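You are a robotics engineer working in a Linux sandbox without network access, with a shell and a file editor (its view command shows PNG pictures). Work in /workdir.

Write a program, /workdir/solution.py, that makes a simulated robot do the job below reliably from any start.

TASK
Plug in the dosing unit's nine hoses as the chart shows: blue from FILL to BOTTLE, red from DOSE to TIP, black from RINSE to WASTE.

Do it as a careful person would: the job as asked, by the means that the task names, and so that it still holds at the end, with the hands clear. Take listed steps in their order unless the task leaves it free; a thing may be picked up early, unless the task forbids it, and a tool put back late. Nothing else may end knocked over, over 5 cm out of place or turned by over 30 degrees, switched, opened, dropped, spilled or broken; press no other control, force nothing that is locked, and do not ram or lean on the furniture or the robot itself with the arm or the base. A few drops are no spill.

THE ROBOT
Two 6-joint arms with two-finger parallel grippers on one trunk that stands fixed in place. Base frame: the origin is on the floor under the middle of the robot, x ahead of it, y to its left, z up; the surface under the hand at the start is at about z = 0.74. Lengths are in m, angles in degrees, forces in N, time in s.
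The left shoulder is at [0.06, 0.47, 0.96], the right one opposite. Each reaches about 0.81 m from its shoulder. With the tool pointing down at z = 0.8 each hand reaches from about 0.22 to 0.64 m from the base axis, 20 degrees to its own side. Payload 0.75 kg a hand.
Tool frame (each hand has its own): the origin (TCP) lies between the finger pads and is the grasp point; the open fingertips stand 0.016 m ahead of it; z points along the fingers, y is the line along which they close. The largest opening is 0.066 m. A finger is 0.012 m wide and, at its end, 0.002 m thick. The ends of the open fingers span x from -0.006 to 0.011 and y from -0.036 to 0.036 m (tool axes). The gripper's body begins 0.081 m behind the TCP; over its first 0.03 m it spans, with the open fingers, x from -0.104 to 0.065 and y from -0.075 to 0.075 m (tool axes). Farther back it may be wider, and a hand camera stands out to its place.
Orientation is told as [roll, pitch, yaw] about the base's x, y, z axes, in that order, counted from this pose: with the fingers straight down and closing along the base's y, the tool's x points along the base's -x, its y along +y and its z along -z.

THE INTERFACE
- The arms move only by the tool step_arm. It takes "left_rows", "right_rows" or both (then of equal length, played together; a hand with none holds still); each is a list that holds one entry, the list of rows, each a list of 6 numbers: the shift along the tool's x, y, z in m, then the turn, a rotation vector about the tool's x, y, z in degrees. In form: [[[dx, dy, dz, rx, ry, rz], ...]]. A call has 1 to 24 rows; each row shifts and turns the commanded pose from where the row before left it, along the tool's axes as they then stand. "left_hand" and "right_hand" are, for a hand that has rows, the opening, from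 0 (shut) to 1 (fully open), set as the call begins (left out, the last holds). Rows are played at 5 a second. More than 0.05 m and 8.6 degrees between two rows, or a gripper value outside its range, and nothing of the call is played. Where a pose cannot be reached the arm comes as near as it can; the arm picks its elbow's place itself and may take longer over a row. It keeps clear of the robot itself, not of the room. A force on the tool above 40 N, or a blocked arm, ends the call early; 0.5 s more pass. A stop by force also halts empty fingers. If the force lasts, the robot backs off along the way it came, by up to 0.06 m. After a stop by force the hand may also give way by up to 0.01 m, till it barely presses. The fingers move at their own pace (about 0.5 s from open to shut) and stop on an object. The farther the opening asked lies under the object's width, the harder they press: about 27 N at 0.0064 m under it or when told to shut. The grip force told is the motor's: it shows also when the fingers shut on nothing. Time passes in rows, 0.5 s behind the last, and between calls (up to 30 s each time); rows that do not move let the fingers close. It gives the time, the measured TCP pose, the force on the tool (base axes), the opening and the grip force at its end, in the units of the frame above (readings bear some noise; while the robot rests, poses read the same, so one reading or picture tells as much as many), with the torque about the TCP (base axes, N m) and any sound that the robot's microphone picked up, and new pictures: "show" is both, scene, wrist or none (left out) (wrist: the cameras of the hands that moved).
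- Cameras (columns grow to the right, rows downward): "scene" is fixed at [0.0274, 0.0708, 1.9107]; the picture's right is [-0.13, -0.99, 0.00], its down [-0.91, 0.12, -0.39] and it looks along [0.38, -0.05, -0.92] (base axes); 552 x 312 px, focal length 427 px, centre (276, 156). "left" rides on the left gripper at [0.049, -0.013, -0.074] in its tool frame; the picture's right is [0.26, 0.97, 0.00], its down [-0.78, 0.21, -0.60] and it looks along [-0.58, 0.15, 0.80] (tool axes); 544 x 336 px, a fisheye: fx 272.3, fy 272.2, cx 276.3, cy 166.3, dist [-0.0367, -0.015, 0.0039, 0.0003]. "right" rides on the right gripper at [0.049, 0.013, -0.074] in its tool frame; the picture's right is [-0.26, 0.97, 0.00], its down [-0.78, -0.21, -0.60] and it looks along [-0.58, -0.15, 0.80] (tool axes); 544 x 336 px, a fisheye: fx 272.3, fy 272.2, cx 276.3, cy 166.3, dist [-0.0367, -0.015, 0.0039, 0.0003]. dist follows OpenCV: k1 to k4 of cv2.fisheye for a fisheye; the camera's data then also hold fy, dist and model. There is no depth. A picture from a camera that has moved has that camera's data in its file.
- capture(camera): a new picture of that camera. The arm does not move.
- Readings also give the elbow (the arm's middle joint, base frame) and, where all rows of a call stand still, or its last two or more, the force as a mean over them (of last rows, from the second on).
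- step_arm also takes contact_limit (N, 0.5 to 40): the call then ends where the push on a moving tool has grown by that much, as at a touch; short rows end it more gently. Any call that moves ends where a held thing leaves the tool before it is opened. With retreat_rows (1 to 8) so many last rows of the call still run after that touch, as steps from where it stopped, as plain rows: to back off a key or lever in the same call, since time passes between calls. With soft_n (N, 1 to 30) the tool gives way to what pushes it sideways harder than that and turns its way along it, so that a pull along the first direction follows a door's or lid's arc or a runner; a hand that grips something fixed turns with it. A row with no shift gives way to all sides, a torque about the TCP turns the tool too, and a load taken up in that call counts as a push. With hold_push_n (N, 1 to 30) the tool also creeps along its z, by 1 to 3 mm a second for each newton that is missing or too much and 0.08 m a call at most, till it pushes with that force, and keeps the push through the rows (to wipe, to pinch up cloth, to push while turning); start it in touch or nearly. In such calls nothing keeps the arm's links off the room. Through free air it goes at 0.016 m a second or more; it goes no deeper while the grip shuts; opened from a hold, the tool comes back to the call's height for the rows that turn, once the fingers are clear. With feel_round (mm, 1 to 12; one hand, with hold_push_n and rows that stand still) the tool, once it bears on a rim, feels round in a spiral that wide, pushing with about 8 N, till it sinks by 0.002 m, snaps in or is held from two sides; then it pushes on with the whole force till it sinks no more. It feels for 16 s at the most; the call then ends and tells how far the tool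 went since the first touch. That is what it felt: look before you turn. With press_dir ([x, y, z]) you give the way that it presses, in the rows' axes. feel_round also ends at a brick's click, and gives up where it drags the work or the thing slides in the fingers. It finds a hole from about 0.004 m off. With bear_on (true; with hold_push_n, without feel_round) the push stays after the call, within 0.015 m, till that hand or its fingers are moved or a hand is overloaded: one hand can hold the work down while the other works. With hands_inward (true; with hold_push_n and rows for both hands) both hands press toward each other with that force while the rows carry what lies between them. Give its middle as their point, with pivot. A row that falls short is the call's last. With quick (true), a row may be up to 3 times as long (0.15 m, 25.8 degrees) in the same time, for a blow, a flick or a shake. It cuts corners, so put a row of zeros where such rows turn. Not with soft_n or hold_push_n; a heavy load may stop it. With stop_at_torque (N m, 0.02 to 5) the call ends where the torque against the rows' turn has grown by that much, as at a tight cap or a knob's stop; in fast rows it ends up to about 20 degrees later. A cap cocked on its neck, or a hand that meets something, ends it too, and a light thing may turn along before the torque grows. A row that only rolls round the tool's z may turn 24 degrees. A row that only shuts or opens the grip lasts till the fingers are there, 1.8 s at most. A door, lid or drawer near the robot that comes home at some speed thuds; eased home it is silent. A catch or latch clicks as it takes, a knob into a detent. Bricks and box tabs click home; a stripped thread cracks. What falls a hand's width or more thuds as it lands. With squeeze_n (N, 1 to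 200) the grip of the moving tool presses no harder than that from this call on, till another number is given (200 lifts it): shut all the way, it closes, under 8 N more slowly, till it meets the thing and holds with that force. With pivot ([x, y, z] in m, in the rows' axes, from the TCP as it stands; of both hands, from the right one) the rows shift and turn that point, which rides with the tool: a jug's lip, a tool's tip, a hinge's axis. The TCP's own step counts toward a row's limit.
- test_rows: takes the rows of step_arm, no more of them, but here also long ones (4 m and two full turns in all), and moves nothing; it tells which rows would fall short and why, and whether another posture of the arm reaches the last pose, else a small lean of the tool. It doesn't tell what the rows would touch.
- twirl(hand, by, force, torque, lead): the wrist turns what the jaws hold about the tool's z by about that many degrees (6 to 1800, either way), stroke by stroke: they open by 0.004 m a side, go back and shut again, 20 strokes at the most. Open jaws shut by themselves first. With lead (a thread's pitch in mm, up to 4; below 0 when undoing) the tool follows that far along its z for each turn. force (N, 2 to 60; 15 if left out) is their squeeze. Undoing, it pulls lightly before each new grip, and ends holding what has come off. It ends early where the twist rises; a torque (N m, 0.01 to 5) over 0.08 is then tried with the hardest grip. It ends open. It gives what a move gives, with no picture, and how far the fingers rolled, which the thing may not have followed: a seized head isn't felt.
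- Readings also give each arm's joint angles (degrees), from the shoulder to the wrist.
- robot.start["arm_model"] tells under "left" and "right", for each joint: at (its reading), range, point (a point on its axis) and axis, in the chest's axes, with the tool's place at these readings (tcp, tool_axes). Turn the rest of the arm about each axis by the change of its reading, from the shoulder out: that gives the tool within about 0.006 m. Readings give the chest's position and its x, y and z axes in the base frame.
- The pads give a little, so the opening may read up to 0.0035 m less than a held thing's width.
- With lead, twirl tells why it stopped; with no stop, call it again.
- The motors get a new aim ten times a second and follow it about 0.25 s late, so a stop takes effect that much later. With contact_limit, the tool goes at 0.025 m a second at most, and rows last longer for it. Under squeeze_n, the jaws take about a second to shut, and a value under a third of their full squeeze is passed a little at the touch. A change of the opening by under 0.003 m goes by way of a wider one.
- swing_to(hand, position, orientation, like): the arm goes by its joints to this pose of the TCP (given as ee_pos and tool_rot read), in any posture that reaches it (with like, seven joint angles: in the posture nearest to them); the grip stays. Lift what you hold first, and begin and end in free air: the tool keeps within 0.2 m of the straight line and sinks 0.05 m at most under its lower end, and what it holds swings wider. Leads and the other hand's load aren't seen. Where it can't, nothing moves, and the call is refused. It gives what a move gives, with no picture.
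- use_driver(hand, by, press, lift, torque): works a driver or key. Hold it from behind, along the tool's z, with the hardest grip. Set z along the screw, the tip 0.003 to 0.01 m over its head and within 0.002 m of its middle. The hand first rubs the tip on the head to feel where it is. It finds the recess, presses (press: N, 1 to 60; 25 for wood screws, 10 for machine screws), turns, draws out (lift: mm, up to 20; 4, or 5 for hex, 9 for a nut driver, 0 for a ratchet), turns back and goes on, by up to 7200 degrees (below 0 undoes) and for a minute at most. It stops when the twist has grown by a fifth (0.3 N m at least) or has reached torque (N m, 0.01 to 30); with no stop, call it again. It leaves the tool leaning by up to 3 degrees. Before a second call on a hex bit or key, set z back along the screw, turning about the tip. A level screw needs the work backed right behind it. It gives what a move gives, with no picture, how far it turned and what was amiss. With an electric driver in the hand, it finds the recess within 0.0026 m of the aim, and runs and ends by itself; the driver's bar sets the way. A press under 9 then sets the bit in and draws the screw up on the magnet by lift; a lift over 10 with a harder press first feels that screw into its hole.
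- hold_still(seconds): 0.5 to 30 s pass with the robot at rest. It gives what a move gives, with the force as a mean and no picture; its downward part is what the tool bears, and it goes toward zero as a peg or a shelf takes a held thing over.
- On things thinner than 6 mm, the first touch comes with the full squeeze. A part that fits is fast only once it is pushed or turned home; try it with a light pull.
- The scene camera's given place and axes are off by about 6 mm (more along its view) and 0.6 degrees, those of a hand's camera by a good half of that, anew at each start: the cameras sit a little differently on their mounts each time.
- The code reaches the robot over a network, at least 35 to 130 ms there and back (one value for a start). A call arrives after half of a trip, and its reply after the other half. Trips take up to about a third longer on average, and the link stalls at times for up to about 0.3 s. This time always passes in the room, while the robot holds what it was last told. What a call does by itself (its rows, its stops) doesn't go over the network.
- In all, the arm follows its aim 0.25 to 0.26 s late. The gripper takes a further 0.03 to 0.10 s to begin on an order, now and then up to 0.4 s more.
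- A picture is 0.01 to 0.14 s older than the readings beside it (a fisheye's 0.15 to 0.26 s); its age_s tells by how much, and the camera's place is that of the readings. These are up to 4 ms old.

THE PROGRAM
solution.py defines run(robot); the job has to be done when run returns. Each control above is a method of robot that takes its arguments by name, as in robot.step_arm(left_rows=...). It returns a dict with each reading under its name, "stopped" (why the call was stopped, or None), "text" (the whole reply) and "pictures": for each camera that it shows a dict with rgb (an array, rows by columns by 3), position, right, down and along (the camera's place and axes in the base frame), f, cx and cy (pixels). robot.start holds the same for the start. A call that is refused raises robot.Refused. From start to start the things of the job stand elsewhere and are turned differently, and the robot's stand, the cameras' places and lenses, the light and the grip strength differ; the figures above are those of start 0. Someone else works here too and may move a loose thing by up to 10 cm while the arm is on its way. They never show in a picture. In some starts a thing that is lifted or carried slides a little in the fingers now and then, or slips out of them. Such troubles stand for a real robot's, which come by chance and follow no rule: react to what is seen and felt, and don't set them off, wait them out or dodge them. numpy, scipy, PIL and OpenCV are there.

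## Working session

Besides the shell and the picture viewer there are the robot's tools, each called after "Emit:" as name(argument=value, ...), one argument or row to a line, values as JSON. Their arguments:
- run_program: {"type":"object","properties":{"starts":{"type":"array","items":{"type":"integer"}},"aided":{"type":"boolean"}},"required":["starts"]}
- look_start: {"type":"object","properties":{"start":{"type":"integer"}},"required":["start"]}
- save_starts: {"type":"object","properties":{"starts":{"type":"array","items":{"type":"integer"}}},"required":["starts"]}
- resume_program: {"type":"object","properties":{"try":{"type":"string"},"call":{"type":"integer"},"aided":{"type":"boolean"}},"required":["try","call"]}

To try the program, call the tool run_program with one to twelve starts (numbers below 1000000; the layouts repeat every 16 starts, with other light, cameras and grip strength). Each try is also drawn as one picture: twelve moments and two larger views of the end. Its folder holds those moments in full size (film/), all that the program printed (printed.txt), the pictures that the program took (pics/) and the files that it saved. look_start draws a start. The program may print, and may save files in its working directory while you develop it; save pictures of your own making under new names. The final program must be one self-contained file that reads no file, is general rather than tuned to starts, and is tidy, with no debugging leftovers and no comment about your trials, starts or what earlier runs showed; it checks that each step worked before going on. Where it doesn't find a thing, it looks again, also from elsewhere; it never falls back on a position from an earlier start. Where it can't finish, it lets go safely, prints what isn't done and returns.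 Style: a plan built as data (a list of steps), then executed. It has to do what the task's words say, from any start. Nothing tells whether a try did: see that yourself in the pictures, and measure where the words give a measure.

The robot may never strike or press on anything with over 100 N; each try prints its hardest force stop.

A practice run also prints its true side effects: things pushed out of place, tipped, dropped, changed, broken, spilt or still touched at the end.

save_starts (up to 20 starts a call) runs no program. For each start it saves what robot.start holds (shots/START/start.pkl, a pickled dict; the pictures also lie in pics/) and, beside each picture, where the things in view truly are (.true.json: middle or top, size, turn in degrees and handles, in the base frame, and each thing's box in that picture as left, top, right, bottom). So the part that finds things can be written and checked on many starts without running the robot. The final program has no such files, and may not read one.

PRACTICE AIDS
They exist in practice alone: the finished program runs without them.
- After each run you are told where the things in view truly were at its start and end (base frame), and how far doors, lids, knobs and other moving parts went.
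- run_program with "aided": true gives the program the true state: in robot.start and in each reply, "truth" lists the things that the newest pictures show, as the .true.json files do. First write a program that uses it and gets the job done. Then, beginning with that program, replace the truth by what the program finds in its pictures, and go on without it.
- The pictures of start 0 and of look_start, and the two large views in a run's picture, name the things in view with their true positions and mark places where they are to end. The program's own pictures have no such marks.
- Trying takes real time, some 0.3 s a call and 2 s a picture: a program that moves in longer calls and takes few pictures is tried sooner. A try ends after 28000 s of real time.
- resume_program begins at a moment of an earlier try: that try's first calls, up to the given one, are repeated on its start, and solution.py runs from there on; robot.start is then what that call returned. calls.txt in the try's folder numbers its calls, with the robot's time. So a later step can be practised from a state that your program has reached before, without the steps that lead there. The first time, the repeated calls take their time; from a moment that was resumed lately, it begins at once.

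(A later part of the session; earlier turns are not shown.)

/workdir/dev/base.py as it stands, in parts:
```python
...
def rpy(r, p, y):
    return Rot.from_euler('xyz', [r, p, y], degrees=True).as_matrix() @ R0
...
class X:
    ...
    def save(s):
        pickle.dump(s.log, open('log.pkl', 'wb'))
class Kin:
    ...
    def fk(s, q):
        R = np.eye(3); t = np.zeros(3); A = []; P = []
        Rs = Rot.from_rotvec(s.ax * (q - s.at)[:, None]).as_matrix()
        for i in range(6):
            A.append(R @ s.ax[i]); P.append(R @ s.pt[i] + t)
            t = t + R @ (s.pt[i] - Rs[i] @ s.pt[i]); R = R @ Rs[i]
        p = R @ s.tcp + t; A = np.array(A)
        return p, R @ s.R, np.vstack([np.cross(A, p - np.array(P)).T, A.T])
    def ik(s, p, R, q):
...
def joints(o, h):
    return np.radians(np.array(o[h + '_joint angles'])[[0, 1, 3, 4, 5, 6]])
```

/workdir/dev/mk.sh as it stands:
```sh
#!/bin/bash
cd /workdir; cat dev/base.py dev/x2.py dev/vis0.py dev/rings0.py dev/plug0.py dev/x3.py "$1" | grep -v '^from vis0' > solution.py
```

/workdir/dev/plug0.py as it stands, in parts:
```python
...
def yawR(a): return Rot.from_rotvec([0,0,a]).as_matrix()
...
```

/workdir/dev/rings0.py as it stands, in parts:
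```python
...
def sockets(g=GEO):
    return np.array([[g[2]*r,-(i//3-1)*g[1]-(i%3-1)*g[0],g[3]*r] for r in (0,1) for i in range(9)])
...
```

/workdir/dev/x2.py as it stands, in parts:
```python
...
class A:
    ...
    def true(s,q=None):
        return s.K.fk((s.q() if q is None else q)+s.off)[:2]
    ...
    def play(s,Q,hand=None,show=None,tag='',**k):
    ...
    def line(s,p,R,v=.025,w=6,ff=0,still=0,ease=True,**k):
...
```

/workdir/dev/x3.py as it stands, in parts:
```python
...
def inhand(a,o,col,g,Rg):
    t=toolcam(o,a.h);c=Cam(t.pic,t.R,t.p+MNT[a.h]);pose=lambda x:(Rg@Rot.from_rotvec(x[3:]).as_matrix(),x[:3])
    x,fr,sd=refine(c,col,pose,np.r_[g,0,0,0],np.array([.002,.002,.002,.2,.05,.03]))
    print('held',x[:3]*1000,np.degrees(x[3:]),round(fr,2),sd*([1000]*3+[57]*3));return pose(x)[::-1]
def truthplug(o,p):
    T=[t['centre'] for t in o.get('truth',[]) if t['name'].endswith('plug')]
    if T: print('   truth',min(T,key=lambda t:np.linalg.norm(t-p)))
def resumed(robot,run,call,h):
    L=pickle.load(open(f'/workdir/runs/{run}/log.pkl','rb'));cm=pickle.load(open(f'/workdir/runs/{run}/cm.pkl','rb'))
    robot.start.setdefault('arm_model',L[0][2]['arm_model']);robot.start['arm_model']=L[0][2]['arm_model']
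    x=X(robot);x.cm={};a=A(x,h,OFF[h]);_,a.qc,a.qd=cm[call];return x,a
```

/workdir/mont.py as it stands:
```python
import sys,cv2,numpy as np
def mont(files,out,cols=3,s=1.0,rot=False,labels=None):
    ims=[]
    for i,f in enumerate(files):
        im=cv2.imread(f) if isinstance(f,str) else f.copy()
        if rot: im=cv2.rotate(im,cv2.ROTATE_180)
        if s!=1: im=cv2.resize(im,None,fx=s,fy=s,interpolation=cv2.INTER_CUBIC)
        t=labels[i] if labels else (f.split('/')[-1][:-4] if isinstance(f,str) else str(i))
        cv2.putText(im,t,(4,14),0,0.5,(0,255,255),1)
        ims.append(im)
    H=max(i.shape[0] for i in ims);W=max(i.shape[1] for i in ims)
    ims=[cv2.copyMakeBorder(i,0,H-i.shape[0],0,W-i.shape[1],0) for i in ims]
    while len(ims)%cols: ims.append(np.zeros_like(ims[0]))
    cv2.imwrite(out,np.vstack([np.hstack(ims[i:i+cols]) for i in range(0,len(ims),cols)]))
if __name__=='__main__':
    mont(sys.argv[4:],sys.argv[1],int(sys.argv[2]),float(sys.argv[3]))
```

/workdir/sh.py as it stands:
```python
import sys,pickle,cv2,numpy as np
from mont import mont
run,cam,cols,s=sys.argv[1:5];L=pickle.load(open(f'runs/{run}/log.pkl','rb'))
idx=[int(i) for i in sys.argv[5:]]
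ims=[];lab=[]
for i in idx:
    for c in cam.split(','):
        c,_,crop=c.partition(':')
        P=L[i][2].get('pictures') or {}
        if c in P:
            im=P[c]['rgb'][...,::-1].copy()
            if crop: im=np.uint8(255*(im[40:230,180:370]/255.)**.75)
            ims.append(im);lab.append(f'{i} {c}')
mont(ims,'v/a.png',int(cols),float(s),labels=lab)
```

View /workdir/v/a.png

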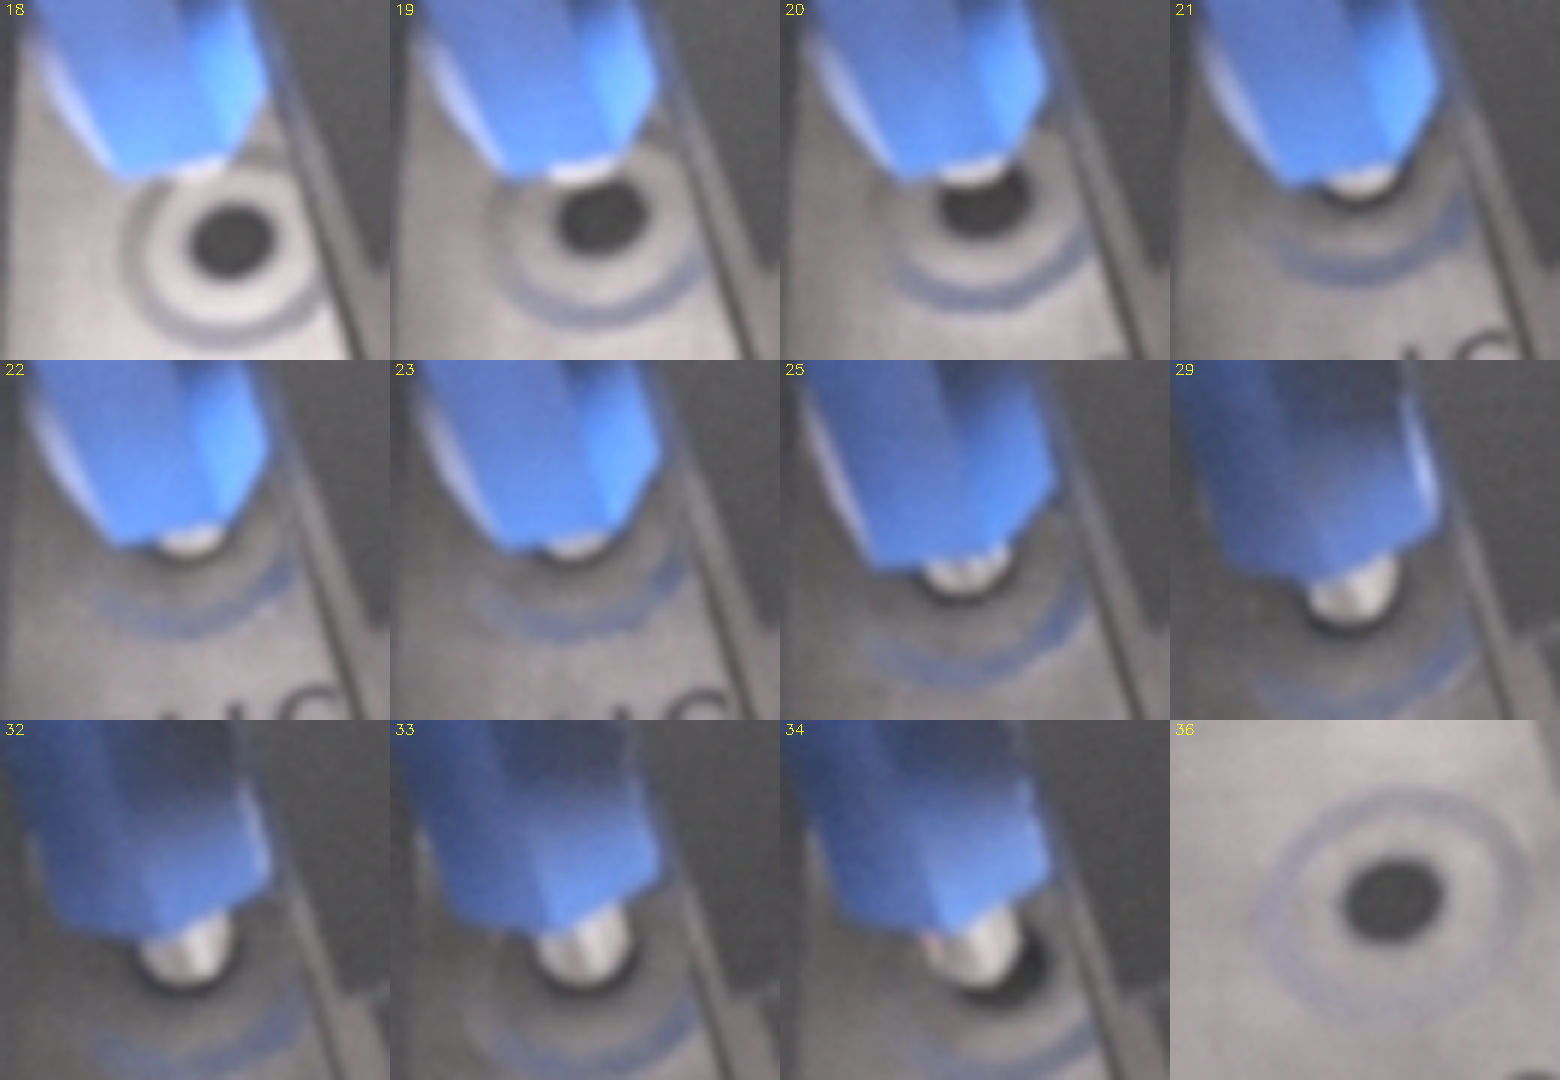

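Emit:
resume_program(
  try="007_start0",
  call=19,
  aided=true,
)

```text
start 0: the program ran to its end; ended at 49 s after 3 calls; force stops 0; side effects: none; picture: runs/008_start0/film.png
truly, at the start (base frame, m): blue hose middle [0.473, 0.152, 0.743]; blue hose plug middle [0.358, 0.118, 0.746], turned -178.0 degrees; blue hose plug middle [0.589, 0.186, 0.746], turned -144.0 degrees; blue hose middle [0.474, -0.379, 0.743]; blue hose plug middle [0.358, -0.349, 0.746], turned 132.0 degrees; blue hose plug middle [0.589, -0.415, 0.746], turned 164.0 degrees; blue hose middle [0.488, 0.309, 0.744]; blue hose plug middle [0.37, 0.285, 0.746], turned -137.0 degrees; blue hose plug middle [0.607, 0.322, 0.746], turned 175.0 degrees; red hose middle [0.355, -0.51, 0.743]; red hose plug middle [0.236, -0.531, 0.746], turned -177.0 degrees; red hose plug middle [0.473, -0.49, 0.746], turned -159.0 degrees; red hose middle [0.493, 0.313, 0.743]; red hose plug middle [0.396, 0.384, 0.746], turned 147.0 degrees; red hose plug middle [0.588, 0.239, 0.746], turned 163.0 degrees; red hose middle [0.457, -0.31, 0.743]
truly, at the end (base frame, m): blue hose middle [0.473, 0.152, 0.743]; blue hose plug middle [0.358, 0.118, 0.746], turned -178.0 degrees; blue hose plug middle [0.589, 0.186, 0.746], turned -144.0 degrees; blue hose middle [0.292, -0.234, 0.75]; blue hose plug middle [0.408, -0.225, 0.773], turned 38.0 degrees; blue hose middle [0.488, 0.309, 0.744]; blue hose plug middle [0.37, 0.285, 0.746], turned -137.0 degrees; blue hose plug middle [0.607, 0.322, 0.746], turned 175.0 degrees; red hose middle [0.355, -0.51, 0.743]; red hose plug middle [0.236, -0.531, 0.746], turned -177.0 degrees; red hose plug middle [0.473, -0.49, 0.746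], turned -159.0 degrees; red hose middle [0.493, 0.313, 0.743]; red hose plug middle [0.396, 0.384, 0.746], turned 147.0 degrees; red hose plug middle [0.588, 0.239, 0.746], turned 163.0 degrees; red hose middle [0.457, -0.31, 0.743]; red hose plug middle [0.337, -0.303, 0.746], turned 170.0 degrees
1 right  t 46.5 p [ 404.7 -223.8  783.9] err [10.1  0.4 -3.1] [-1.2  1.7  0.5] lag [ 0.9  -1.94  2.32 -3.81 -2.35  5.71] F [-0.8, -1.3, -1.1] gap 0.013 stopped in row 3 (right hand): it sank and bears again, or is held from two sides; the commanded pose is now the measured one ['the right tool went since the first touch: [0.0051, -0.0005, -0.0013]', 'stopped in row 3 (right hand): it sank and bears again, or is held from two sides; the commanded pose is now the measured one']
time: 46.5
left_ee_pos: [0.3961, 0.4695, 1.091]
left_tool_rot: [0.0, 0.8, 0.1]
left_ft_force: [-0.1, -0.1, 0.3]
left_mean force: [0.09, -0.11, 0.07]
left_ft_torque: [-0.01, 0.01, 0.02]
left_finger_gap: 0.066
left_finger_force: 0.1
left_joint angles: [0.1, -3.6, 0.0, 88.4, 0.0, 96.1, 0.1]
left_elbow: [0.1001, 0.4701, 1.263]
right_ee_pos: [0.4055, -0.2337, 0.7838]
right_tool_rot: [-0.3, -16.6, -2.4]
right_ft_force: [-0.8, -1.3, -1.1]
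right_mean force: [-12.86, -6.04, 2.92]
right_ft_torque: [0.16, -0.1, 0.11]
right_finger_gap: 0.013
right_finger_force: 27.2
right_joint angles: [39.7, 25.4, 0.0, 114.7, -23.2, 29.7, 61.3]
right_elbow: [0.2001, -0.353, 1.205]
right joints allow a turn about the tool's z of: [110.0, -230.0]
the right tool went since the first touch: [0.0051, -0.0005, -0.0013]
chest position: [0.0001, 0.0001, 0.96]
chest axes: [[1.0, 0.0, 0.0], [0.0, 1.0, 0.0], [0.0, 0.0, 1.0]]
stopped in row 3 (right hand): it sank and bears again, or is held from two sides; the commanded pose is now the measured one
   nose [ 4.56  0.24 -4.31]
held [ 1.15  1.16 10.78] [11.45 -2.54 -0.79] 0.64 [0.52 0.15 0.75 0.9  0.79 0.31]
   truth [0.409, -0.225, 0.772]
2 right  t 47.9 p [ 404.7 -223.7  784. ] err [10.1  0.5 -3. ] [-1.2  1.7  0.4] lag [ 0.87 -1.94  2.35 -3.8  -2.41  5.59] F [-1.1, 1.4, 0.2] gap 0.013  []
   nose [ 4.56  0.29 -4.2 ]
   truth [0.409, -0.225, 0.772]
3 right  t 49.3 p [ 403.7 -223.2  783.5] err [ 9.   1.  -3.5] [-0.9  1.9  0.2] lag [ 0.88 -1.92  2.22 -4.32 -2.19  5.84] F [0.3, 0.6, -0.2] gap 0.027  []
   truth [0.408, -0.225, 0.773]
```

```bash
ls /workdir/runs
```

```text
002_start11
003_start0
004_start0
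005_start0
005_start16
006_start0
007_start0
008_start0
```

```bash
cd /workdir && cat > t10.py <<'EOF'
import sys; sys.path.insert(0,'dev')
from base import *
np.set_printoptions(linewidth=220,suppress=True,precision=2)
import matplotlib
EOF
python3 -c "import matplotlib" 2>&1 | tail -1
cat > t10.py <<'EOF'
import sys; sys.path.insert(0,'dev')
from base import *
np.set_printoptions(linewidth=220,suppress=True,precision=2)
D=[]
for run in ('006_start0','007_start0'):
    L=pickle.load(open(f'runs/{run}/log.pkl','rb'));cm=pickle.load(open(f'runs/{run}/cm.pkl','rb'));K=Kin(L[0][2]['arm_model']['right'])
    for i,(h,qc,qd) in cm.items():
        o=L[i][2]
        if o['stopped']: break
        q=K.ik(np.array(o['right_ee_pos']),rpy(*o['right_tool_rot']),joints(o,'right'));J=K.fk(q)[2]
        tau=-J.T@np.r_[o['right_ft_force'],o['right_ft_torque']];D.append((np.degrees(qc-q),tau,q,np.degrees(qc-joints(o,'right'))))
        if run[2]=='7': print(i,D[-1][0],D[-1][3],tau)
lag,tau,q,lag2=map(np.array,zip(*D))
for l in (lag,lag2):
  for j in range(6):
    A=np.c_[l[:,j],np.ones(len(l))];c=np.linalg.lstsq(A,tau[:,j],rcond=None)[0];print(j,'K Nm/rad',round(c[0]*57.3,1),'bias deg',round(-c[1]/c[0],2),'res',np.std(A@c-tau[:,j]).round(3),'sd',np.std(tau[:,j]).round(3))
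print(L[20][2]['right_joint angles'],L[20][2]['right_ee_pos'],L[20][2]['right_tool_rot'])
EOF
python3 t10.py; python3 sh.py 008_start0 right 3 1 1 2 3
```

```text
ModuleNotFoundError: No module named 'matplotlib'
2 [ 0.03 -0.37  0.08 -0.33 -0.09  0.2 ] [ 0.12 -0.36  0.05 -0.41 -0.05  0.33] [-0.16  1.14  1.51  0.06  0.41 -0.06]
3 [-0.28 -1.42 -0.69  0.06 -0.19 -0.27] [-0.28 -1.43 -0.7   0.06 -0.17 -0.19] [-0.01 -1.61 -1.26 -0.08  0.03  0.02]
4 [-0.12 -0.19 -1.03 -0.13 -0.08  0.26] [-0.16 -0.25 -0.95 -0.02 -0.08  0.21] [ 0.28 -0.97 -3.14 -0.07 -1.67 -0.  ]
5 [-0.11 -0.23 -0.89  0.04 -0.37  0.04] [-0.1  -0.29 -0.84  0.06 -0.39  0.02] [ 0.3  -0.06 -2.35 -0.09 -1.58 -0.04]
6 [-0.13 -0.21 -0.4   0.04 -0.02 -0.08] [-0.11 -0.21 -0.44 -0.07  0.05 -0.05] [-0.02  1.42  0.65 -0.01 -0.08 -0.02]
7 [-0.04 -0.32 -0.8  -0.3  -0.28  0.43] [-0.02 -0.32 -0.83 -0.28 -0.26  0.37] [ 0.12 -0.38 -2.31 -0.14 -1.44 -0.04]
8 [-0.11 -0.3  -0.84 -0.51 -0.45  0.71] [-0.1  -0.28 -0.91 -0.59 -0.43  0.77] [ 0.01 -0.1  -2.42 -0.13 -1.54 -0.02]
9 [-0.04 -0.32 -0.76 -0.61 -0.35  0.59] [-0.1  -0.28 -0.81 -0.59 -0.33  0.57] [-0.05 -0.24 -2.28 -0.12 -1.4   0.01]
10 [ 0.12 -2.    0.23 -0.03 -0.15 -0.16] [ 0.16 -1.95  0.26  0.08 -0.12 -0.25] [-0.51 -0.68  2.53  0.07  1.83  0.03]
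11 [ 0.19 -1.54 -1.22  0.04  0.21 -0.08] [ 0.16 -1.6  -1.16 -0.    0.13 -0.09] [ 0.22 -2.42 -1.79 -0.02 -0.08  0.  ]
12 [-0.1  -0.54 -0.12  0.03  0.22 -0.38] [-0.12 -0.56 -0.11 -0.02  0.18 -0.41] [ 0.14  0.26  1.85  0.14  1.23 -0.05]
13 [-0.23  0.2  -0.28 -0.2  -0.08  0.17] [-0.22  0.14 -0.21 -0.2  -0.14  0.11] [-0.17  0.51  1.22 -0.14  0.21 -0.02]
14 [ 0.27 -0.2  -0.22 -0.43 -0.29  0.26] [ 0.35 -0.26 -0.24 -0.4  -0.21  0.3 ] [ 0.36  0.18 -0.27  0.02 -0.44 -0.06]
15 [ 0.14 -0.1  -0.92 -0.23 -0.1  -0.09] [ 0.15 -0.14 -0.91 -0.18 -0.1  -0.17] [ 0.42 -0.17 -2.06 -0.17 -1.13 -0.04]
16 [-0.09 -0.15 -0.84 -0.76 -0.13  0.79] [-0.1  -0.19 -0.85 -0.88 -0.1   0.9 ] [ 0.67  0.06 -2.12 -0.14 -1.32 -0.05]
17 [-0.19 -0.26 -0.81 -0.4   0.06  0.24] [-0.22 -0.28 -0.87 -0.33  0.19  0.22] [ 0.2  -0.66 -2.92 -0.23 -1.19  0.01]
18 [-0.3  -0.03 -1.04  0.3   0.13 -0.19] [-0.33 -0.06 -1.08  0.43  0.08 -0.32] [ 0.66 -0.64 -2.7  -0.12 -1.21  0.02]
19 [-0.23 -0.22 -0.9  -0.37  0.25  0.28] [-0.18 -0.2  -0.95 -0.38  0.28  0.21] [ 0.66 -0.26 -2.35  0.01 -1.11  0.07]
20 [-0.26 -0.07 -1.21 -0.29  0.54  0.23] [-0.22 -0.12 -1.13 -0.41  0.42  0.31] [ 0.36 -0.32 -2.25 -0.2  -1.01 -0.04]
21 [-0.45 -0.06 -1.14 -0.44  0.17  0.2 ] [-0.38 -0.1  -1.17 -0.58  0.24  0.4 ] [-0.21 -0.08 -2.99 -0.22 -1.31  0.09]
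22 [-0.78 -0.11 -1.26  0.12 -0.09 -0.75] [-0.79 -0.12 -1.21  0.07 -0.13 -0.75] [-0.7   0.19 -3.62 -0.49 -1.58 -0.02]
23 [-1.1  -0.13 -1.32  0.01 -0.51 -0.98] [-1.09 -0.14 -1.35  0.01 -0.4  -1.01] [-0.59 -0.09 -4.45 -0.53 -2.01 -0.  ]
24 [-1.2  -0.24 -1.59  0.01 -0.31 -0.88] [-1.29 -0.27 -1.59  0.15 -0.36 -1.15] [-0.75 -0.15 -4.89 -0.57 -2.32  0.01]
25 [-1.43 -0.49 -1.62  0.01 -0.51 -1.05] [-1.39 -0.48 -1.64 -0.01 -0.42 -1.1 ] [-0.97 -1.35 -6.42 -0.8  -2.69  0.02]
26 [-1.57 -0.49 -1.95 -0.04 -0.33 -1.12] [-1.59 -0.5  -1.89 -0.07 -0.37 -1.13] [-1.32 -2.14 -6.92 -0.95 -2.73 -0.  ]
27 [-1.66 -0.57 -2.01 -0.23 -0.52 -0.98] [-1.68 -0.61 -2.05 -0.13 -0.42 -1.06] [-1.52 -2.97 -7.66 -1.1  -2.89 -0.02]
28 [-1.99 -0.57 -2.24 -0.07 -0.71 -1.57] [-1.96 -0.53 -2.21 -0.2  -0.66 -1.49] [-1.73 -1.56 -8.15 -1.15 -3.45 -0.01]
29 [-2.19 -0.53 -2.39 -0.36 -0.89 -1.44] [-2.15 -0.54 -2.48 -0.26 -0.8  -1.51] [-2.56 -2.13 -9.29 -1.48 -3.79 -0.05]
30 [-1.35 -1.42 -0.89 -0.73 -0.99 -0.66] [-1.39 -1.4  -0.89 -0.67 -0.97 -0.73] [-1.72  0.37 -1.35 -0.75 -0.58 -0.23]
31 [-0.37 -2.01 -0.01 -0.35 -0.12  0.3 ] [-0.39 -2.04  0.03 -0.41 -0.04  0.31] [-0.68 -1.18  1.8  -0.11  1.16 -0.06]
32 [ 0.07 -2.01  0.28 -0.22  0.14  0.76] [ 0.12 -2.1   0.23 -0.18  0.24  0.7 ] [-0.56 -1.74  3.39  0.16  2.02  0.02]
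33 [ 0.01 -1.64 -0.11 -0.29  0.24  0.39] [ 0.04 -1.67 -0.14 -0.22  0.21  0.26] [ 0.14 -0.8   1.86  0.09  1.2  -0.07]
34 [ 0.2  -1.72  0.12 -0.46  0.11  0.56] [ 0.15 -1.74  0.09 -0.37  0.09  0.33] [-0.39 -0.57  2.27  0.02  1.45 -0.07]
35 [-0.62 -0.41 -1.15 -0.04  0.22  0.11] [-0.56 -0.42 -1.1  -0.12  0.13  0.15] [-0.29 -1.1  -3.42 -0.31 -1.31  0.07]
36 [-0.25 -0.42 -0.99 -0.2   0.15  0.16] [-0.26 -0.42 -0.9  -0.22  0.03  0.15] [ 0.25 -0.11 -1.55 -0.13 -0.87 -0.02]
37 [ 0.2  -1.5  -0.02 -0.1   0.23  0.07] [ 0.15 -1.5  -0.02  0.01  0.18 -0.09] [-0.48 -0.94  2.09  0.17  1.56  0.09]
38 [ 0.1  -1.45 -0.12 -0.01  0.21 -0.23] [ 0.04 -1.47 -0.09  0.01  0.15 -0.28] [-0.26 -0.56  1.55  0.17  1.31  0.07]
0 K Nm/rad 52.6 bias deg -0.05 res 0.441 sd 0.708
1 K Nm/rad 60.7 bias deg -0.47 res 1.269 sd 1.436
2 K Nm/rad 243.5 bias deg -0.24 res 1.11 sd 2.92
3 K Nm/rad 8.9 bias deg 1.23 res 0.355 sd 0.362
4 K Nm/rad 126.4 bias deg 0.18 res 1.122 sd 1.385
5 K Nm/rad 1.7 bias deg 0.69 res 0.08 sd 0.082
0 K Nm/rad 52.2 bias deg -0.04 res 0.44 sd 0.708
1 K Nm/rad 61.0 bias deg -0.49 res 1.267 sd 1.436
2 K Nm/rad 244.4 bias deg -0.23 res 1.099 sd 2.92
3 K Nm/rad 9.0 bias deg 1.21 res 0.355 sd 0.362
4 K Nm/rad 134.6 bias deg 0.16 res 1.111 sd 1.385
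5 K Nm/rad 1.5 bias deg 0.77 res 0.08 sd 0.082
[40.6, 23.7, 0.0, 117.7, -26.9, 27.2, 66.5] [0.3977, -0.2347, 0.7868] [0.9, -18.4, -3.2]
```

View /workdir/v/a.png

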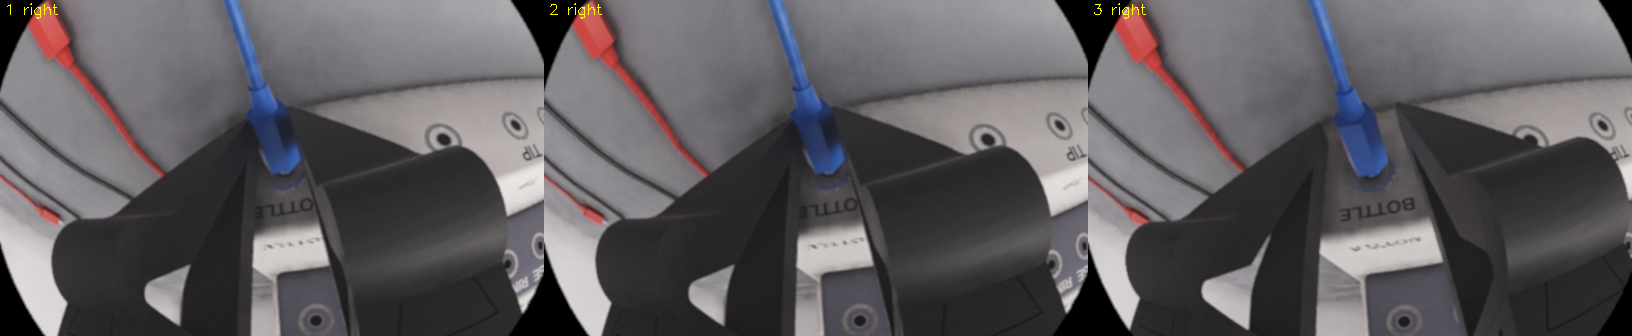

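```bash
cd /workdir && cat > t10.py <<'EOF'
import sys; sys.path.insert(0,'dev')
from base import *
np.set_printoptions(linewidth=220,suppress=True,precision=2)
for run in ('006_start0','007_start0'):
    L=pickle.load(open(f'runs/{run}/log.pkl','rb'));cm=pickle.load(open(f'runs/{run}/cm.pkl','rb'));K=Kin(L[0][2]['arm_model']['right'])
    for i,(h,qc,qd) in cm.items():
        o=L[i][2]
        q=K.ik(np.array(o['right_ee_pos']),rpy(*o['right_tool_rot']),joints(o,'right'));p,R,J=K.fk(q)
        tau=-J[:3].T@np.array(o['right_ft_force'])
        if (run[2]=='7' and 19<i<35) or (run[2]=='6' and (15<i<35 or i>45)): print(i,np.round(p*1000,1),np.degrees(qc-q),tau,o['right_ft_force'],o['right_ft_torque'],o['stopped'] or '')
    print(J)
print(L[0][2]['arm_model']['right'])
EOF
python3 t10.py
```

```text
16 [ 392.4 -238.8  784.4] [-0.25 -0.49 -0.54  0.6   0.03 -0.57] [ 0.22 -0.27 -2.32 -0.17 -1.12 -0.  ] [-5.1, -4.2, 2.2] [0.14, -0.09, 0.1] 
17 [ 381.1 -222.8  768.8] [ 0.3  -0.48 -0.67 -0.35  0.07  0.59] [ 0.3  -0.06 -2.45 -0.18 -1.23 -0.  ] [-5.3, -5.0, 3.3] [0.07, 0.0, -0.01] 
18 [ 409.  -219.5  768.9] [-0.16 -0.5  -0.52 -0.06 -0.22  0.08] [ 0.61 -0.36 -2.46 -0.1  -1.28 -0.  ] [-4.8, -5.2, 2.3] [0.12, -0.1, 0.06] 
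19 [ 414.8 -218.4  769.4] [-0.25 -0.57 -0.24  0.09 -0.44 -0.2 ] [ 0.43 -0.74 -2.96 -0.19 -1.43 -0.  ] [-5.9, -5.4, 1.8] [0.13, -0.07, 0.09] 
20 [ 418.4 -218.9  768.8] [-0.15 -0.47 -0.53 -0.47 -0.24  0.34] [-0.13  0.   -2.17 -0.21 -1.1  -0.  ] [-5.8, -3.7, 3.0] [-0.03, -0.05, 0.03] 
21 [ 418.4 -217.7  767.6] [-0.67 -0.41 -0.85 -0.73 -0.61 -0.75] [-0.93 -0.01 -6.03 -0.7  -3.01 -0.  ] [-16.9, -9.3, 8.3] [0.15, -0.57, -0.12] 
22 [ 418.3 -217.1  766.9] [-1.12 -0.21 -1.31 -1.01 -0.94 -1.37] [-1.94  0.04 -7.4  -1.03 -3.63  0.  ] [-22.0, -10.1, 10.4] [0.29, -0.8, -0.15] 
23 [ 417.9 -215.7  765.5] [-1.72 -0.18 -1.64 -1.09 -1.4  -1.75] [ -2.2   -0.09 -10.13  -1.32  -5.08   0.  ] [-29.2, -14.6, 13.9] [0.46, -1.12, -0.16] 
24 [ 418.4 -214.9  764.1] [-0.96 -1.16 -0.31 -0.65 -0.55 -1.24] [-2.25  1.56 -0.48 -0.48 -0.23  0.  ] [-6.7, 1.5, 5.4] [-0.11, -0.45, -0.39] 
25 [ 415.7 -220.8  761.3] [ 0.19 -1.84  0.1  -0.14 -0.02  0.24] [-0.79 -0.62  2.52  0.06  1.56  0.  ] [6.1, 6.5, -5.5] [-0.13, 0.11, -0.1] 
26 [ 373.6 -222.1  763.7] [ 0.54 -1.65  0.14 -0.69  0.26  0.76] [ 0.29 -1.3   1.09  0.14  0.73  0.  ] [4.7, 2.8, -5.9] [0.13, -0.02, 0.0] 
27 [ 375.2 -220.9  759.2] [ 0.43 -0.36  0.05 -0.91 -0.23  0.89] [ 0.04  0.97  0.39  0.06 -0.03 -0.  ] [-0.2, -0.3, 2.6] [-0.12, 0.08, -0.08] 
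28 [ 375.6 -220.7  757.2] [ 0.36  0.08  0.04 -1.08 -0.57  1.29] [ 0.    3.67 -0.35  0.01 -0.9  -0.  ] [-5.3, -4.2, 12.6] [-0.03, 0.19, -0.07] 
29 [ 375.9 -220.5  757.1] [ 0.18  0.85 -0.08 -1.03 -1.15  1.52] [-0.58  8.4  -1.2  -0.12 -2.09 -0.  ] [-14.1, -9.3, 29.4] [-0.03, 0.38, -0.01] 
30 [ 375.5 -222.9  757.1] [ 0.15  1.74 -0.33 -1.53 -2.18  2.21] [ 0.37 -0.07 -1.46 -0.09 -0.74 -0.  ] [-2.7, -3.3, 2.0] [-0.18, 0.04, -0.02] stopped in row 2 (right hand): the force on the tool passed its limit at 49 N (the readings are from after the stop); the commanded pose is now the measured one
[[-0.25 -0.14 -0.31 -0.08 -0.05  0.  ]
 [ 0.32 -0.14 -0.31  0.02 -0.19 -0.  ]
 [ 0.   -0.4  -0.21 -0.03 -0.01  0.  ]
 [ 0.   -0.71 -0.71  0.39 -0.92  0.32]
 [ 0.    0.71  0.71  0.39  0.23 -0.02]
 [ 1.    0.   -0.   -0.84 -0.32 -0.95]]
20 [ 397.7 -234.7  786.8] [-0.26 -0.07 -1.21 -0.29  0.54  0.23] [ 0.36 -0.43 -2.36 -0.15 -1.15 -0.  ] [-4.8, -4.4, 1.7] [0.14, -0.03, 0.0] 
21 [ 400.6 -234.1  786.9] [-0.45 -0.06 -1.14 -0.44  0.17  0.2 ] [-0.07 -0.25 -3.16 -0.31 -1.51 -0.  ] [-7.8, -5.2, 3.3] [0.13, -0.11, 0.14] 
22 [ 401.8 -234.   786.2] [-0.78 -0.11 -1.26  0.12 -0.09 -0.75] [-0.67 -0.02 -3.83 -0.5  -1.79  0.  ] [-10.8, -5.5, 4.9] [0.16, -0.14, 0.03] 
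23 [ 402.2 -233.6  785.5] [-1.1  -0.13 -1.32  0.01 -0.51 -0.98] [-0.55 -0.26 -4.62 -0.55 -2.18 -0.  ] [-12.3, -6.9, 5.2] [0.13, -0.12, 0.04] 
24 [ 403.3 -233.8  783.7] [-1.2  -0.24 -1.59  0.01 -0.31 -0.88] [-0.75 -0.18 -4.92 -0.61 -2.32 -0.  ] [-13.5, -7.1, 5.9] [-0.03, -0.06, 0.0] 
25 [ 404.3 -233.6  781.7] [-1.43 -0.49 -1.62  0.01 -0.51 -1.05] [-0.91 -1.5  -6.57 -0.82 -2.85  0.  ] [-16.1, -8.4, 4.0] [0.13, -0.08, 0.06] 
26 [ 405.  -233.6  780.4] [-1.57 -0.49 -1.95 -0.04 -0.33 -1.12] [-1.28 -2.25 -7.04 -0.94 -2.87  0.  ] [-16.8, -7.8, 2.3] [0.13, -0.04, 0.04] 
27 [ 406.4 -233.8  779.3] [-1.66 -0.57 -2.01 -0.23 -0.52 -0.98] [-1.49 -3.11 -7.8  -1.06 -3.06  0.  ] [-17.9, -7.9, 0.7] [0.17, -0.04, 0.03] 
28 [ 406.6 -233.5  778.3] [-1.99 -0.57 -2.24 -0.07 -0.71 -1.57] [-1.69 -1.72 -8.31 -1.14 -3.63  0.  ] [-21.5, -9.8, 5.8] [0.15, -0.08, 0.04] 
29 [ 407.3 -233.   777.8] [-2.19 -0.53 -2.39 -0.36 -0.89 -1.44] [-2.56 -2.33 -9.49 -1.44 -3.99  0.  ] [-25.0, -9.7, 5.5] [0.18, -0.11, 0.0] 
30 [ 407.6 -233.2  777.3] [-1.35 -1.42 -0.89 -0.73 -0.99 -0.66] [-1.98  0.49 -1.24 -0.53 -0.41  0.  ] [-6.9, 1.0, 3.2] [-0.05, 0.11, -0.26] 
31 [ 407.3 -234.1  777.2] [-0.37 -2.01 -0.01 -0.35 -0.12  0.3 ] [-0.78 -0.93  2.05  0.02  1.39  0.  ] [5.4, 5.9, -5.7] [-0.1, 0.24, -0.1] 
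32 [ 406.4 -234.6  778.7] [ 0.07 -2.01  0.28 -0.22  0.14  0.76] [-0.59 -1.45  3.68  0.2   2.27  0.  ] [10.6, 8.9, -9.5] [-0.16, 0.24, -0.03] 
33 [ 401.9 -235.   779.8] [ 0.01 -1.64 -0.11 -0.29  0.24  0.39] [ 0.12 -0.95  1.71  0.17  1.04  0.  ] [5.9, 3.7, -5.3] [0.18, -0.04, -0.02] 
34 [ 400.4 -235.4  780.1] [ 0.2  -1.72  0.12 -0.46  0.11  0.56] [-0.41 -0.7   2.15  0.11  1.3   0.  ] [5.8, 5.2, -5.1] [0.17, -0.02, -0.02] 
[[-0.24 -0.04 -0.25 -0.12 -0.1   0.  ]
 [ 0.29 -0.05 -0.26  0.08 -0.17 -0.  ]
 [ 0.   -0.37 -0.29 -0.04 -0.03  0.  ]
 [ 0.   -0.72 -0.72  0.58 -0.8   0.29]
 [ 0.    0.7   0.7   0.6   0.55 -0.01]
 [ 1.    0.    0.   -0.56 -0.25 -0.96]]
{'at': [6.45, 1.32, 0.0, 81.48, 0.18, 98.09, 6.43], 'range': [[-175.0, 175.0], [-104.0, 70.0], [0.0, 0.0], [2.0, 178.0], [-175.0, 175.0], [-105.0, 126.0], [-175.0, 175.0]], 'point': [[0.06, -0.47, -0.048], [0.06, -0.47, 0.0], [0.06, -0.47, 0.0], [0.126, -0.4625, 0.2985], [0.3232, -0.4403, 0.3236], [0.4218, -0.4291, 0.3361], [0.4201, -0.429, 0.2314]], 'axis': [[0.0, 0.0, 1.0], [-0.1123, 0.9937, 0.0], [0.0, 0.0, 0.0], [-0.1123, 0.9937, 0.0], [0.9858, 0.1114, 0.1253], [-0.1127, 0.9936, 0.0032], [-0.0157, 0.0014, -0.9999]], 'slides': [False, False, False, False, False, False, False], 'tcp': [0.4187, -0.4288, 0.1364], 'tool_axes': [[-0.9999, 0.0, 0.015], [0.0, 1.0, 0.0014], [-0.015, 0.0014, -0.9999]]}
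```

```bash
cd /workdir && cat > dev/e3.py <<'EOF'
def run(robot):
    x,a=resumed(robot,'007_start0',19,'right')
    try:
        g=np.array([0,.0006,.0139]);Rg=rpy(0,-20.5,0).T;U=(yawR(np.radians(.45)),np.array([.4248,-.0733,.7743]));S=U[1]+U[0]@sockets()[8]
        R=U[0]@Rg.T;ax=U[0][:,0]
        def nose():
            P,Rt=a.true();return U[0].T@(P+Rt@(g+Rg[:,0]*.0215)-S),Rot.from_matrix(R@Rt.T).as_rotvec()
        def step(dp,dr=np.zeros(3),**k):
            p,Rc=a.true(a.qc);q=a.K.ik(p+dp,Rot.from_rotvec(dr).as_matrix()@Rc,a.qc+a.off)-a.off
            o=a.play([q],**k);print('   nose',nose()[0]*1000,np.degrees(nose()[1]));truthplug(o,S);return o
        for i in range(22):
            n,r=nose();ff=np.array([.002,0,.0006 if n[0]>-.0005 else 0])
            o=step(ff-n*[0,1,1],r*.7,show='wrist' if i%3==2 else None)
            if i%3==2: inhand(a,o,'blue',g,Rg)
            if 'click' in o['text'] or o['right_ft_force'][0]<-33: break
        print(o['text'])
        o=step(np.array([.002,0,.0006]),show='wrist');inhand(a,o,'blue',g,Rg)
        p,Rt=a.true();a.qd=a.q()
        a.line(p,Rt,show='wrist',ff=np.radians([0,-1,-.4,0,0,0]));print(nose())
        for i in range(6): o=step(np.array([-.003,0,-.001]))
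        a.line(p,Rt,show='wrist',ff=np.radians([0,-1,-.4,0,0,0]));print(nose())
        o=a.play([a.qc]*3,hand=.4,show='wrist');truthplug(o,S)
    finally:
        x.save(); pickle.dump(x.cm,open('cm.pkl','wb'))
EOF
dev/mk.sh dev/e3.py
```

```text
(no output)
```

Emit:
resume_program(
  try="007_start0",
  call=19,
  aided=true,
)

```text
start 0: the program ran to its end; ended at 70 s after 32 calls; force stops 0; side effects: none; picture: runs/009_start0/film.png
truly, at the start (base frame, m): blue hose middle [0.473, 0.152, 0.743]; blue hose plug middle [0.358, 0.118, 0.746], turned -178.0 degrees; blue hose plug middle [0.589, 0.186, 0.746], turned -144.0 degrees; blue hose middle [0.474, -0.379, 0.743]; blue hose plug middle [0.358, -0.349, 0.746], turned 132.0 degrees; blue hose plug middle [0.589, -0.415, 0.746], turned 164.0 degrees; blue hose middle [0.488, 0.309, 0.744]; blue hose plug middle [0.37, 0.285, 0.746], turned -137.0 degrees; blue hose plug middle [0.607, 0.322, 0.746], turned 175.0 degrees; red hose middle [0.355, -0.51, 0.743]; red hose plug middle [0.236, -0.531, 0.746], turned -177.0 degrees; red hose plug middle [0.473, -0.49, 0.746], turned -159.0 degrees; red hose middle [0.493, 0.313, 0.743]; red hose plug middle [0.396, 0.384, 0.746], turned 147.0 degrees; red hose plug middle [0.588, 0.239, 0.746], turned 163.0 degrees; red hose middle [0.457, -0.31, 0.743]
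truly, at the end (base frame, m): blue hose middle [0.473, 0.152, 0.743]; blue hose plug middle [0.358, 0.118, 0.746], turned -178.0 degrees; blue hose plug middle [0.589, 0.186, 0.746], turned -144.0 degrees; blue hose middle [0.267, -0.246, 0.755]; blue hose plug middle [0.385, -0.244, 0.75], turned -179.0 degrees; blue hose middle [0.488, 0.309, 0.744]; blue hose plug middle [0.37, 0.285, 0.746], turned -137.0 degrees; blue hose plug middle [0.607, 0.322, 0.746], turned 175.0 degrees; red hose middle [0.355, -0.51, 0.743]; red hose plug middle [0.236, -0.531, 0.746], turned -177.0 degrees; red hose plug middle [0.473, -0.49, 0.746], turned -159.0 degrees; red hose middle [0.493, 0.313, 0.743]; red hose plug middle [0.396, 0.384, 0.746], turned 147.0 degrees; red hose plug middle [0.588, 0.239, 0.746], turned 163.0 degrees; red hose middle [0.457, -0.31, 0.743]; red hose plug middle [0.337, -0.303, 0.746], turned 170.0 degrees
t the tool's z of: [110.0, -240.0]
chest position: [-0.0003, -0.0, 0.96]
chest axes: [[1.0, 0.0, 0.0004], [0.0, 1.0, 0.0001], [-0.0004, -0.0001, 1.0]]
23 right  t 61.8 p [ 416.  -223.3  787.3] err [21.4  0.9  0.3] [-0.2 -0.6  0.3] lag [-3.21 -0.57 -2.54 -0.66 -0.86 -1.11] F [-26.5, -8.9, 5.1] gap 0.013  []
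   nose [16.41  0.75 -0.05] [ 0.17 -0.06 -0.23]
   truth [0.413, -0.225, 0.776]
held [-0.38  1.53 12.39] [ 8.27 -1.86  1.11] 0.46 [0.72 0.14 0.78 0.99 2.53 0.82]
24 right  t 62.8 p [ 416.1 -223.7  787.4] err [ 0.  -0.4  0.1] [-0.   0.1 -0.2] lag [ 0.05 -0.99 -0.36 -0.18 -0.13  0.03] F [1.8, 1.7, 0.2] gap 0.013  []
(array([0.02, 0.  , 0.  ]), array([ 0., -0., -0.]))
25 right  t 63.6 p [ 415.9 -223.9  787.3] err [-0.1 -0.6  0. ] [ 0.1 -0.3 -0.2] lag [ 0.27 -1.04 -0.15  0.26  0.04 -0.2 ] F [5.4, 4.8, 1.1] gap 0.013  []
   nose [16.34  0.06  0.1 ] [0.05 0.23 0.02]
   truth [0.413, -0.225, 0.776]
26 right  t 64.4 p [ 415.7 -224.   787.3] err [-0.3 -0.7  0. ] [ 0.3 -0.6 -0.4] lag [ 0.53 -1.07  0.11  0.4   0.2  -0.21] F [8.0, 5.1, 0.2] gap 0.013  []
   nose [16.25 -0.05  0.25] [-0.15  0.52  0.13]
   truth [0.413, -0.225, 0.776]
27 right  t 65.2 p [ 415.6 -224.1  787.3] err [-0.5 -0.8  0. ] [ 0.6 -0.9 -0.4] lag [ 0.84 -1.08  0.3   0.49  0.48 -0.14] F [11.8, 5.0, -1.5] gap 0.013  []
   nose [16.13 -0.12  0.38] [-0.45  0.8   0.21]
   truth [0.413, -0.225, 0.776]
28 right  t 66.1 p [ 415.2 -224.2  787.3] err [-0.8 -0.9  0. ] [ 0.7 -1.  -0.5] lag [ 1.13 -1.14  0.68  0.21  0.41  0.36] F [14.0, 7.3, -3.2] gap 0.013  []
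   nose [15.83 -0.2   0.43] [-0.55  0.9   0.26]
   truth [0.413, -0.225, 0.776]
29 right  t 66.9 p [ 413.2 -224.2  787.3] err [-2.8 -0.9  0. ] [ 0.8 -1.  -0.3] lag [ 1.26 -1.03  0.72  0.06  0.5   0.75] F [15.1, 6.6, -2.5] gap 0.013  []
   nose [13.8  -0.06  0.47] [-0.66  0.98  0.12]
   truth [0.411, -0.225, 0.776]
30 right  t 68.0 p [ 406.1 -224.   786.2] err [-9.9 -0.7 -1.1] [ 0.7 -0.8 -0.6] lag [ 0.81 -0.77  0.24  0.2   0.25 -0.03] F [5.4, 1.4, 1.9] gap 0.013  ['heard: pop']
   nose [ 6.66 -0.01 -0.72] [-0.52  0.78  0.37]
   truth [0.404, -0.225, 0.775]
31 right  t 68.8 p [ 407.3 -221.2  787.1] err [-8.7  2.1 -0.2] [-0.3  0.2  0.4] lag [-1.09 -0.44 -1.48  0.51 -0.06 -1.13] F [-11.0, -6.8, 3.5] gap 0.013  []
(array([ 0.01,  0.  , -0.  ]), array([ 0.01, -0.  , -0.01]))
32 right  t 70.2 p [ 413.8 -224.7  788.4] err [-2.3 -1.4  1.1] [ 0.2  0.1 -0.2] lag [ 0.01 -0.5  -1.02 -0.19  0.15 -0.14] F [-4.3, -3.6, 1.3] gap 0.026  []
   truth [0.385, -0.244, 0.75]
```

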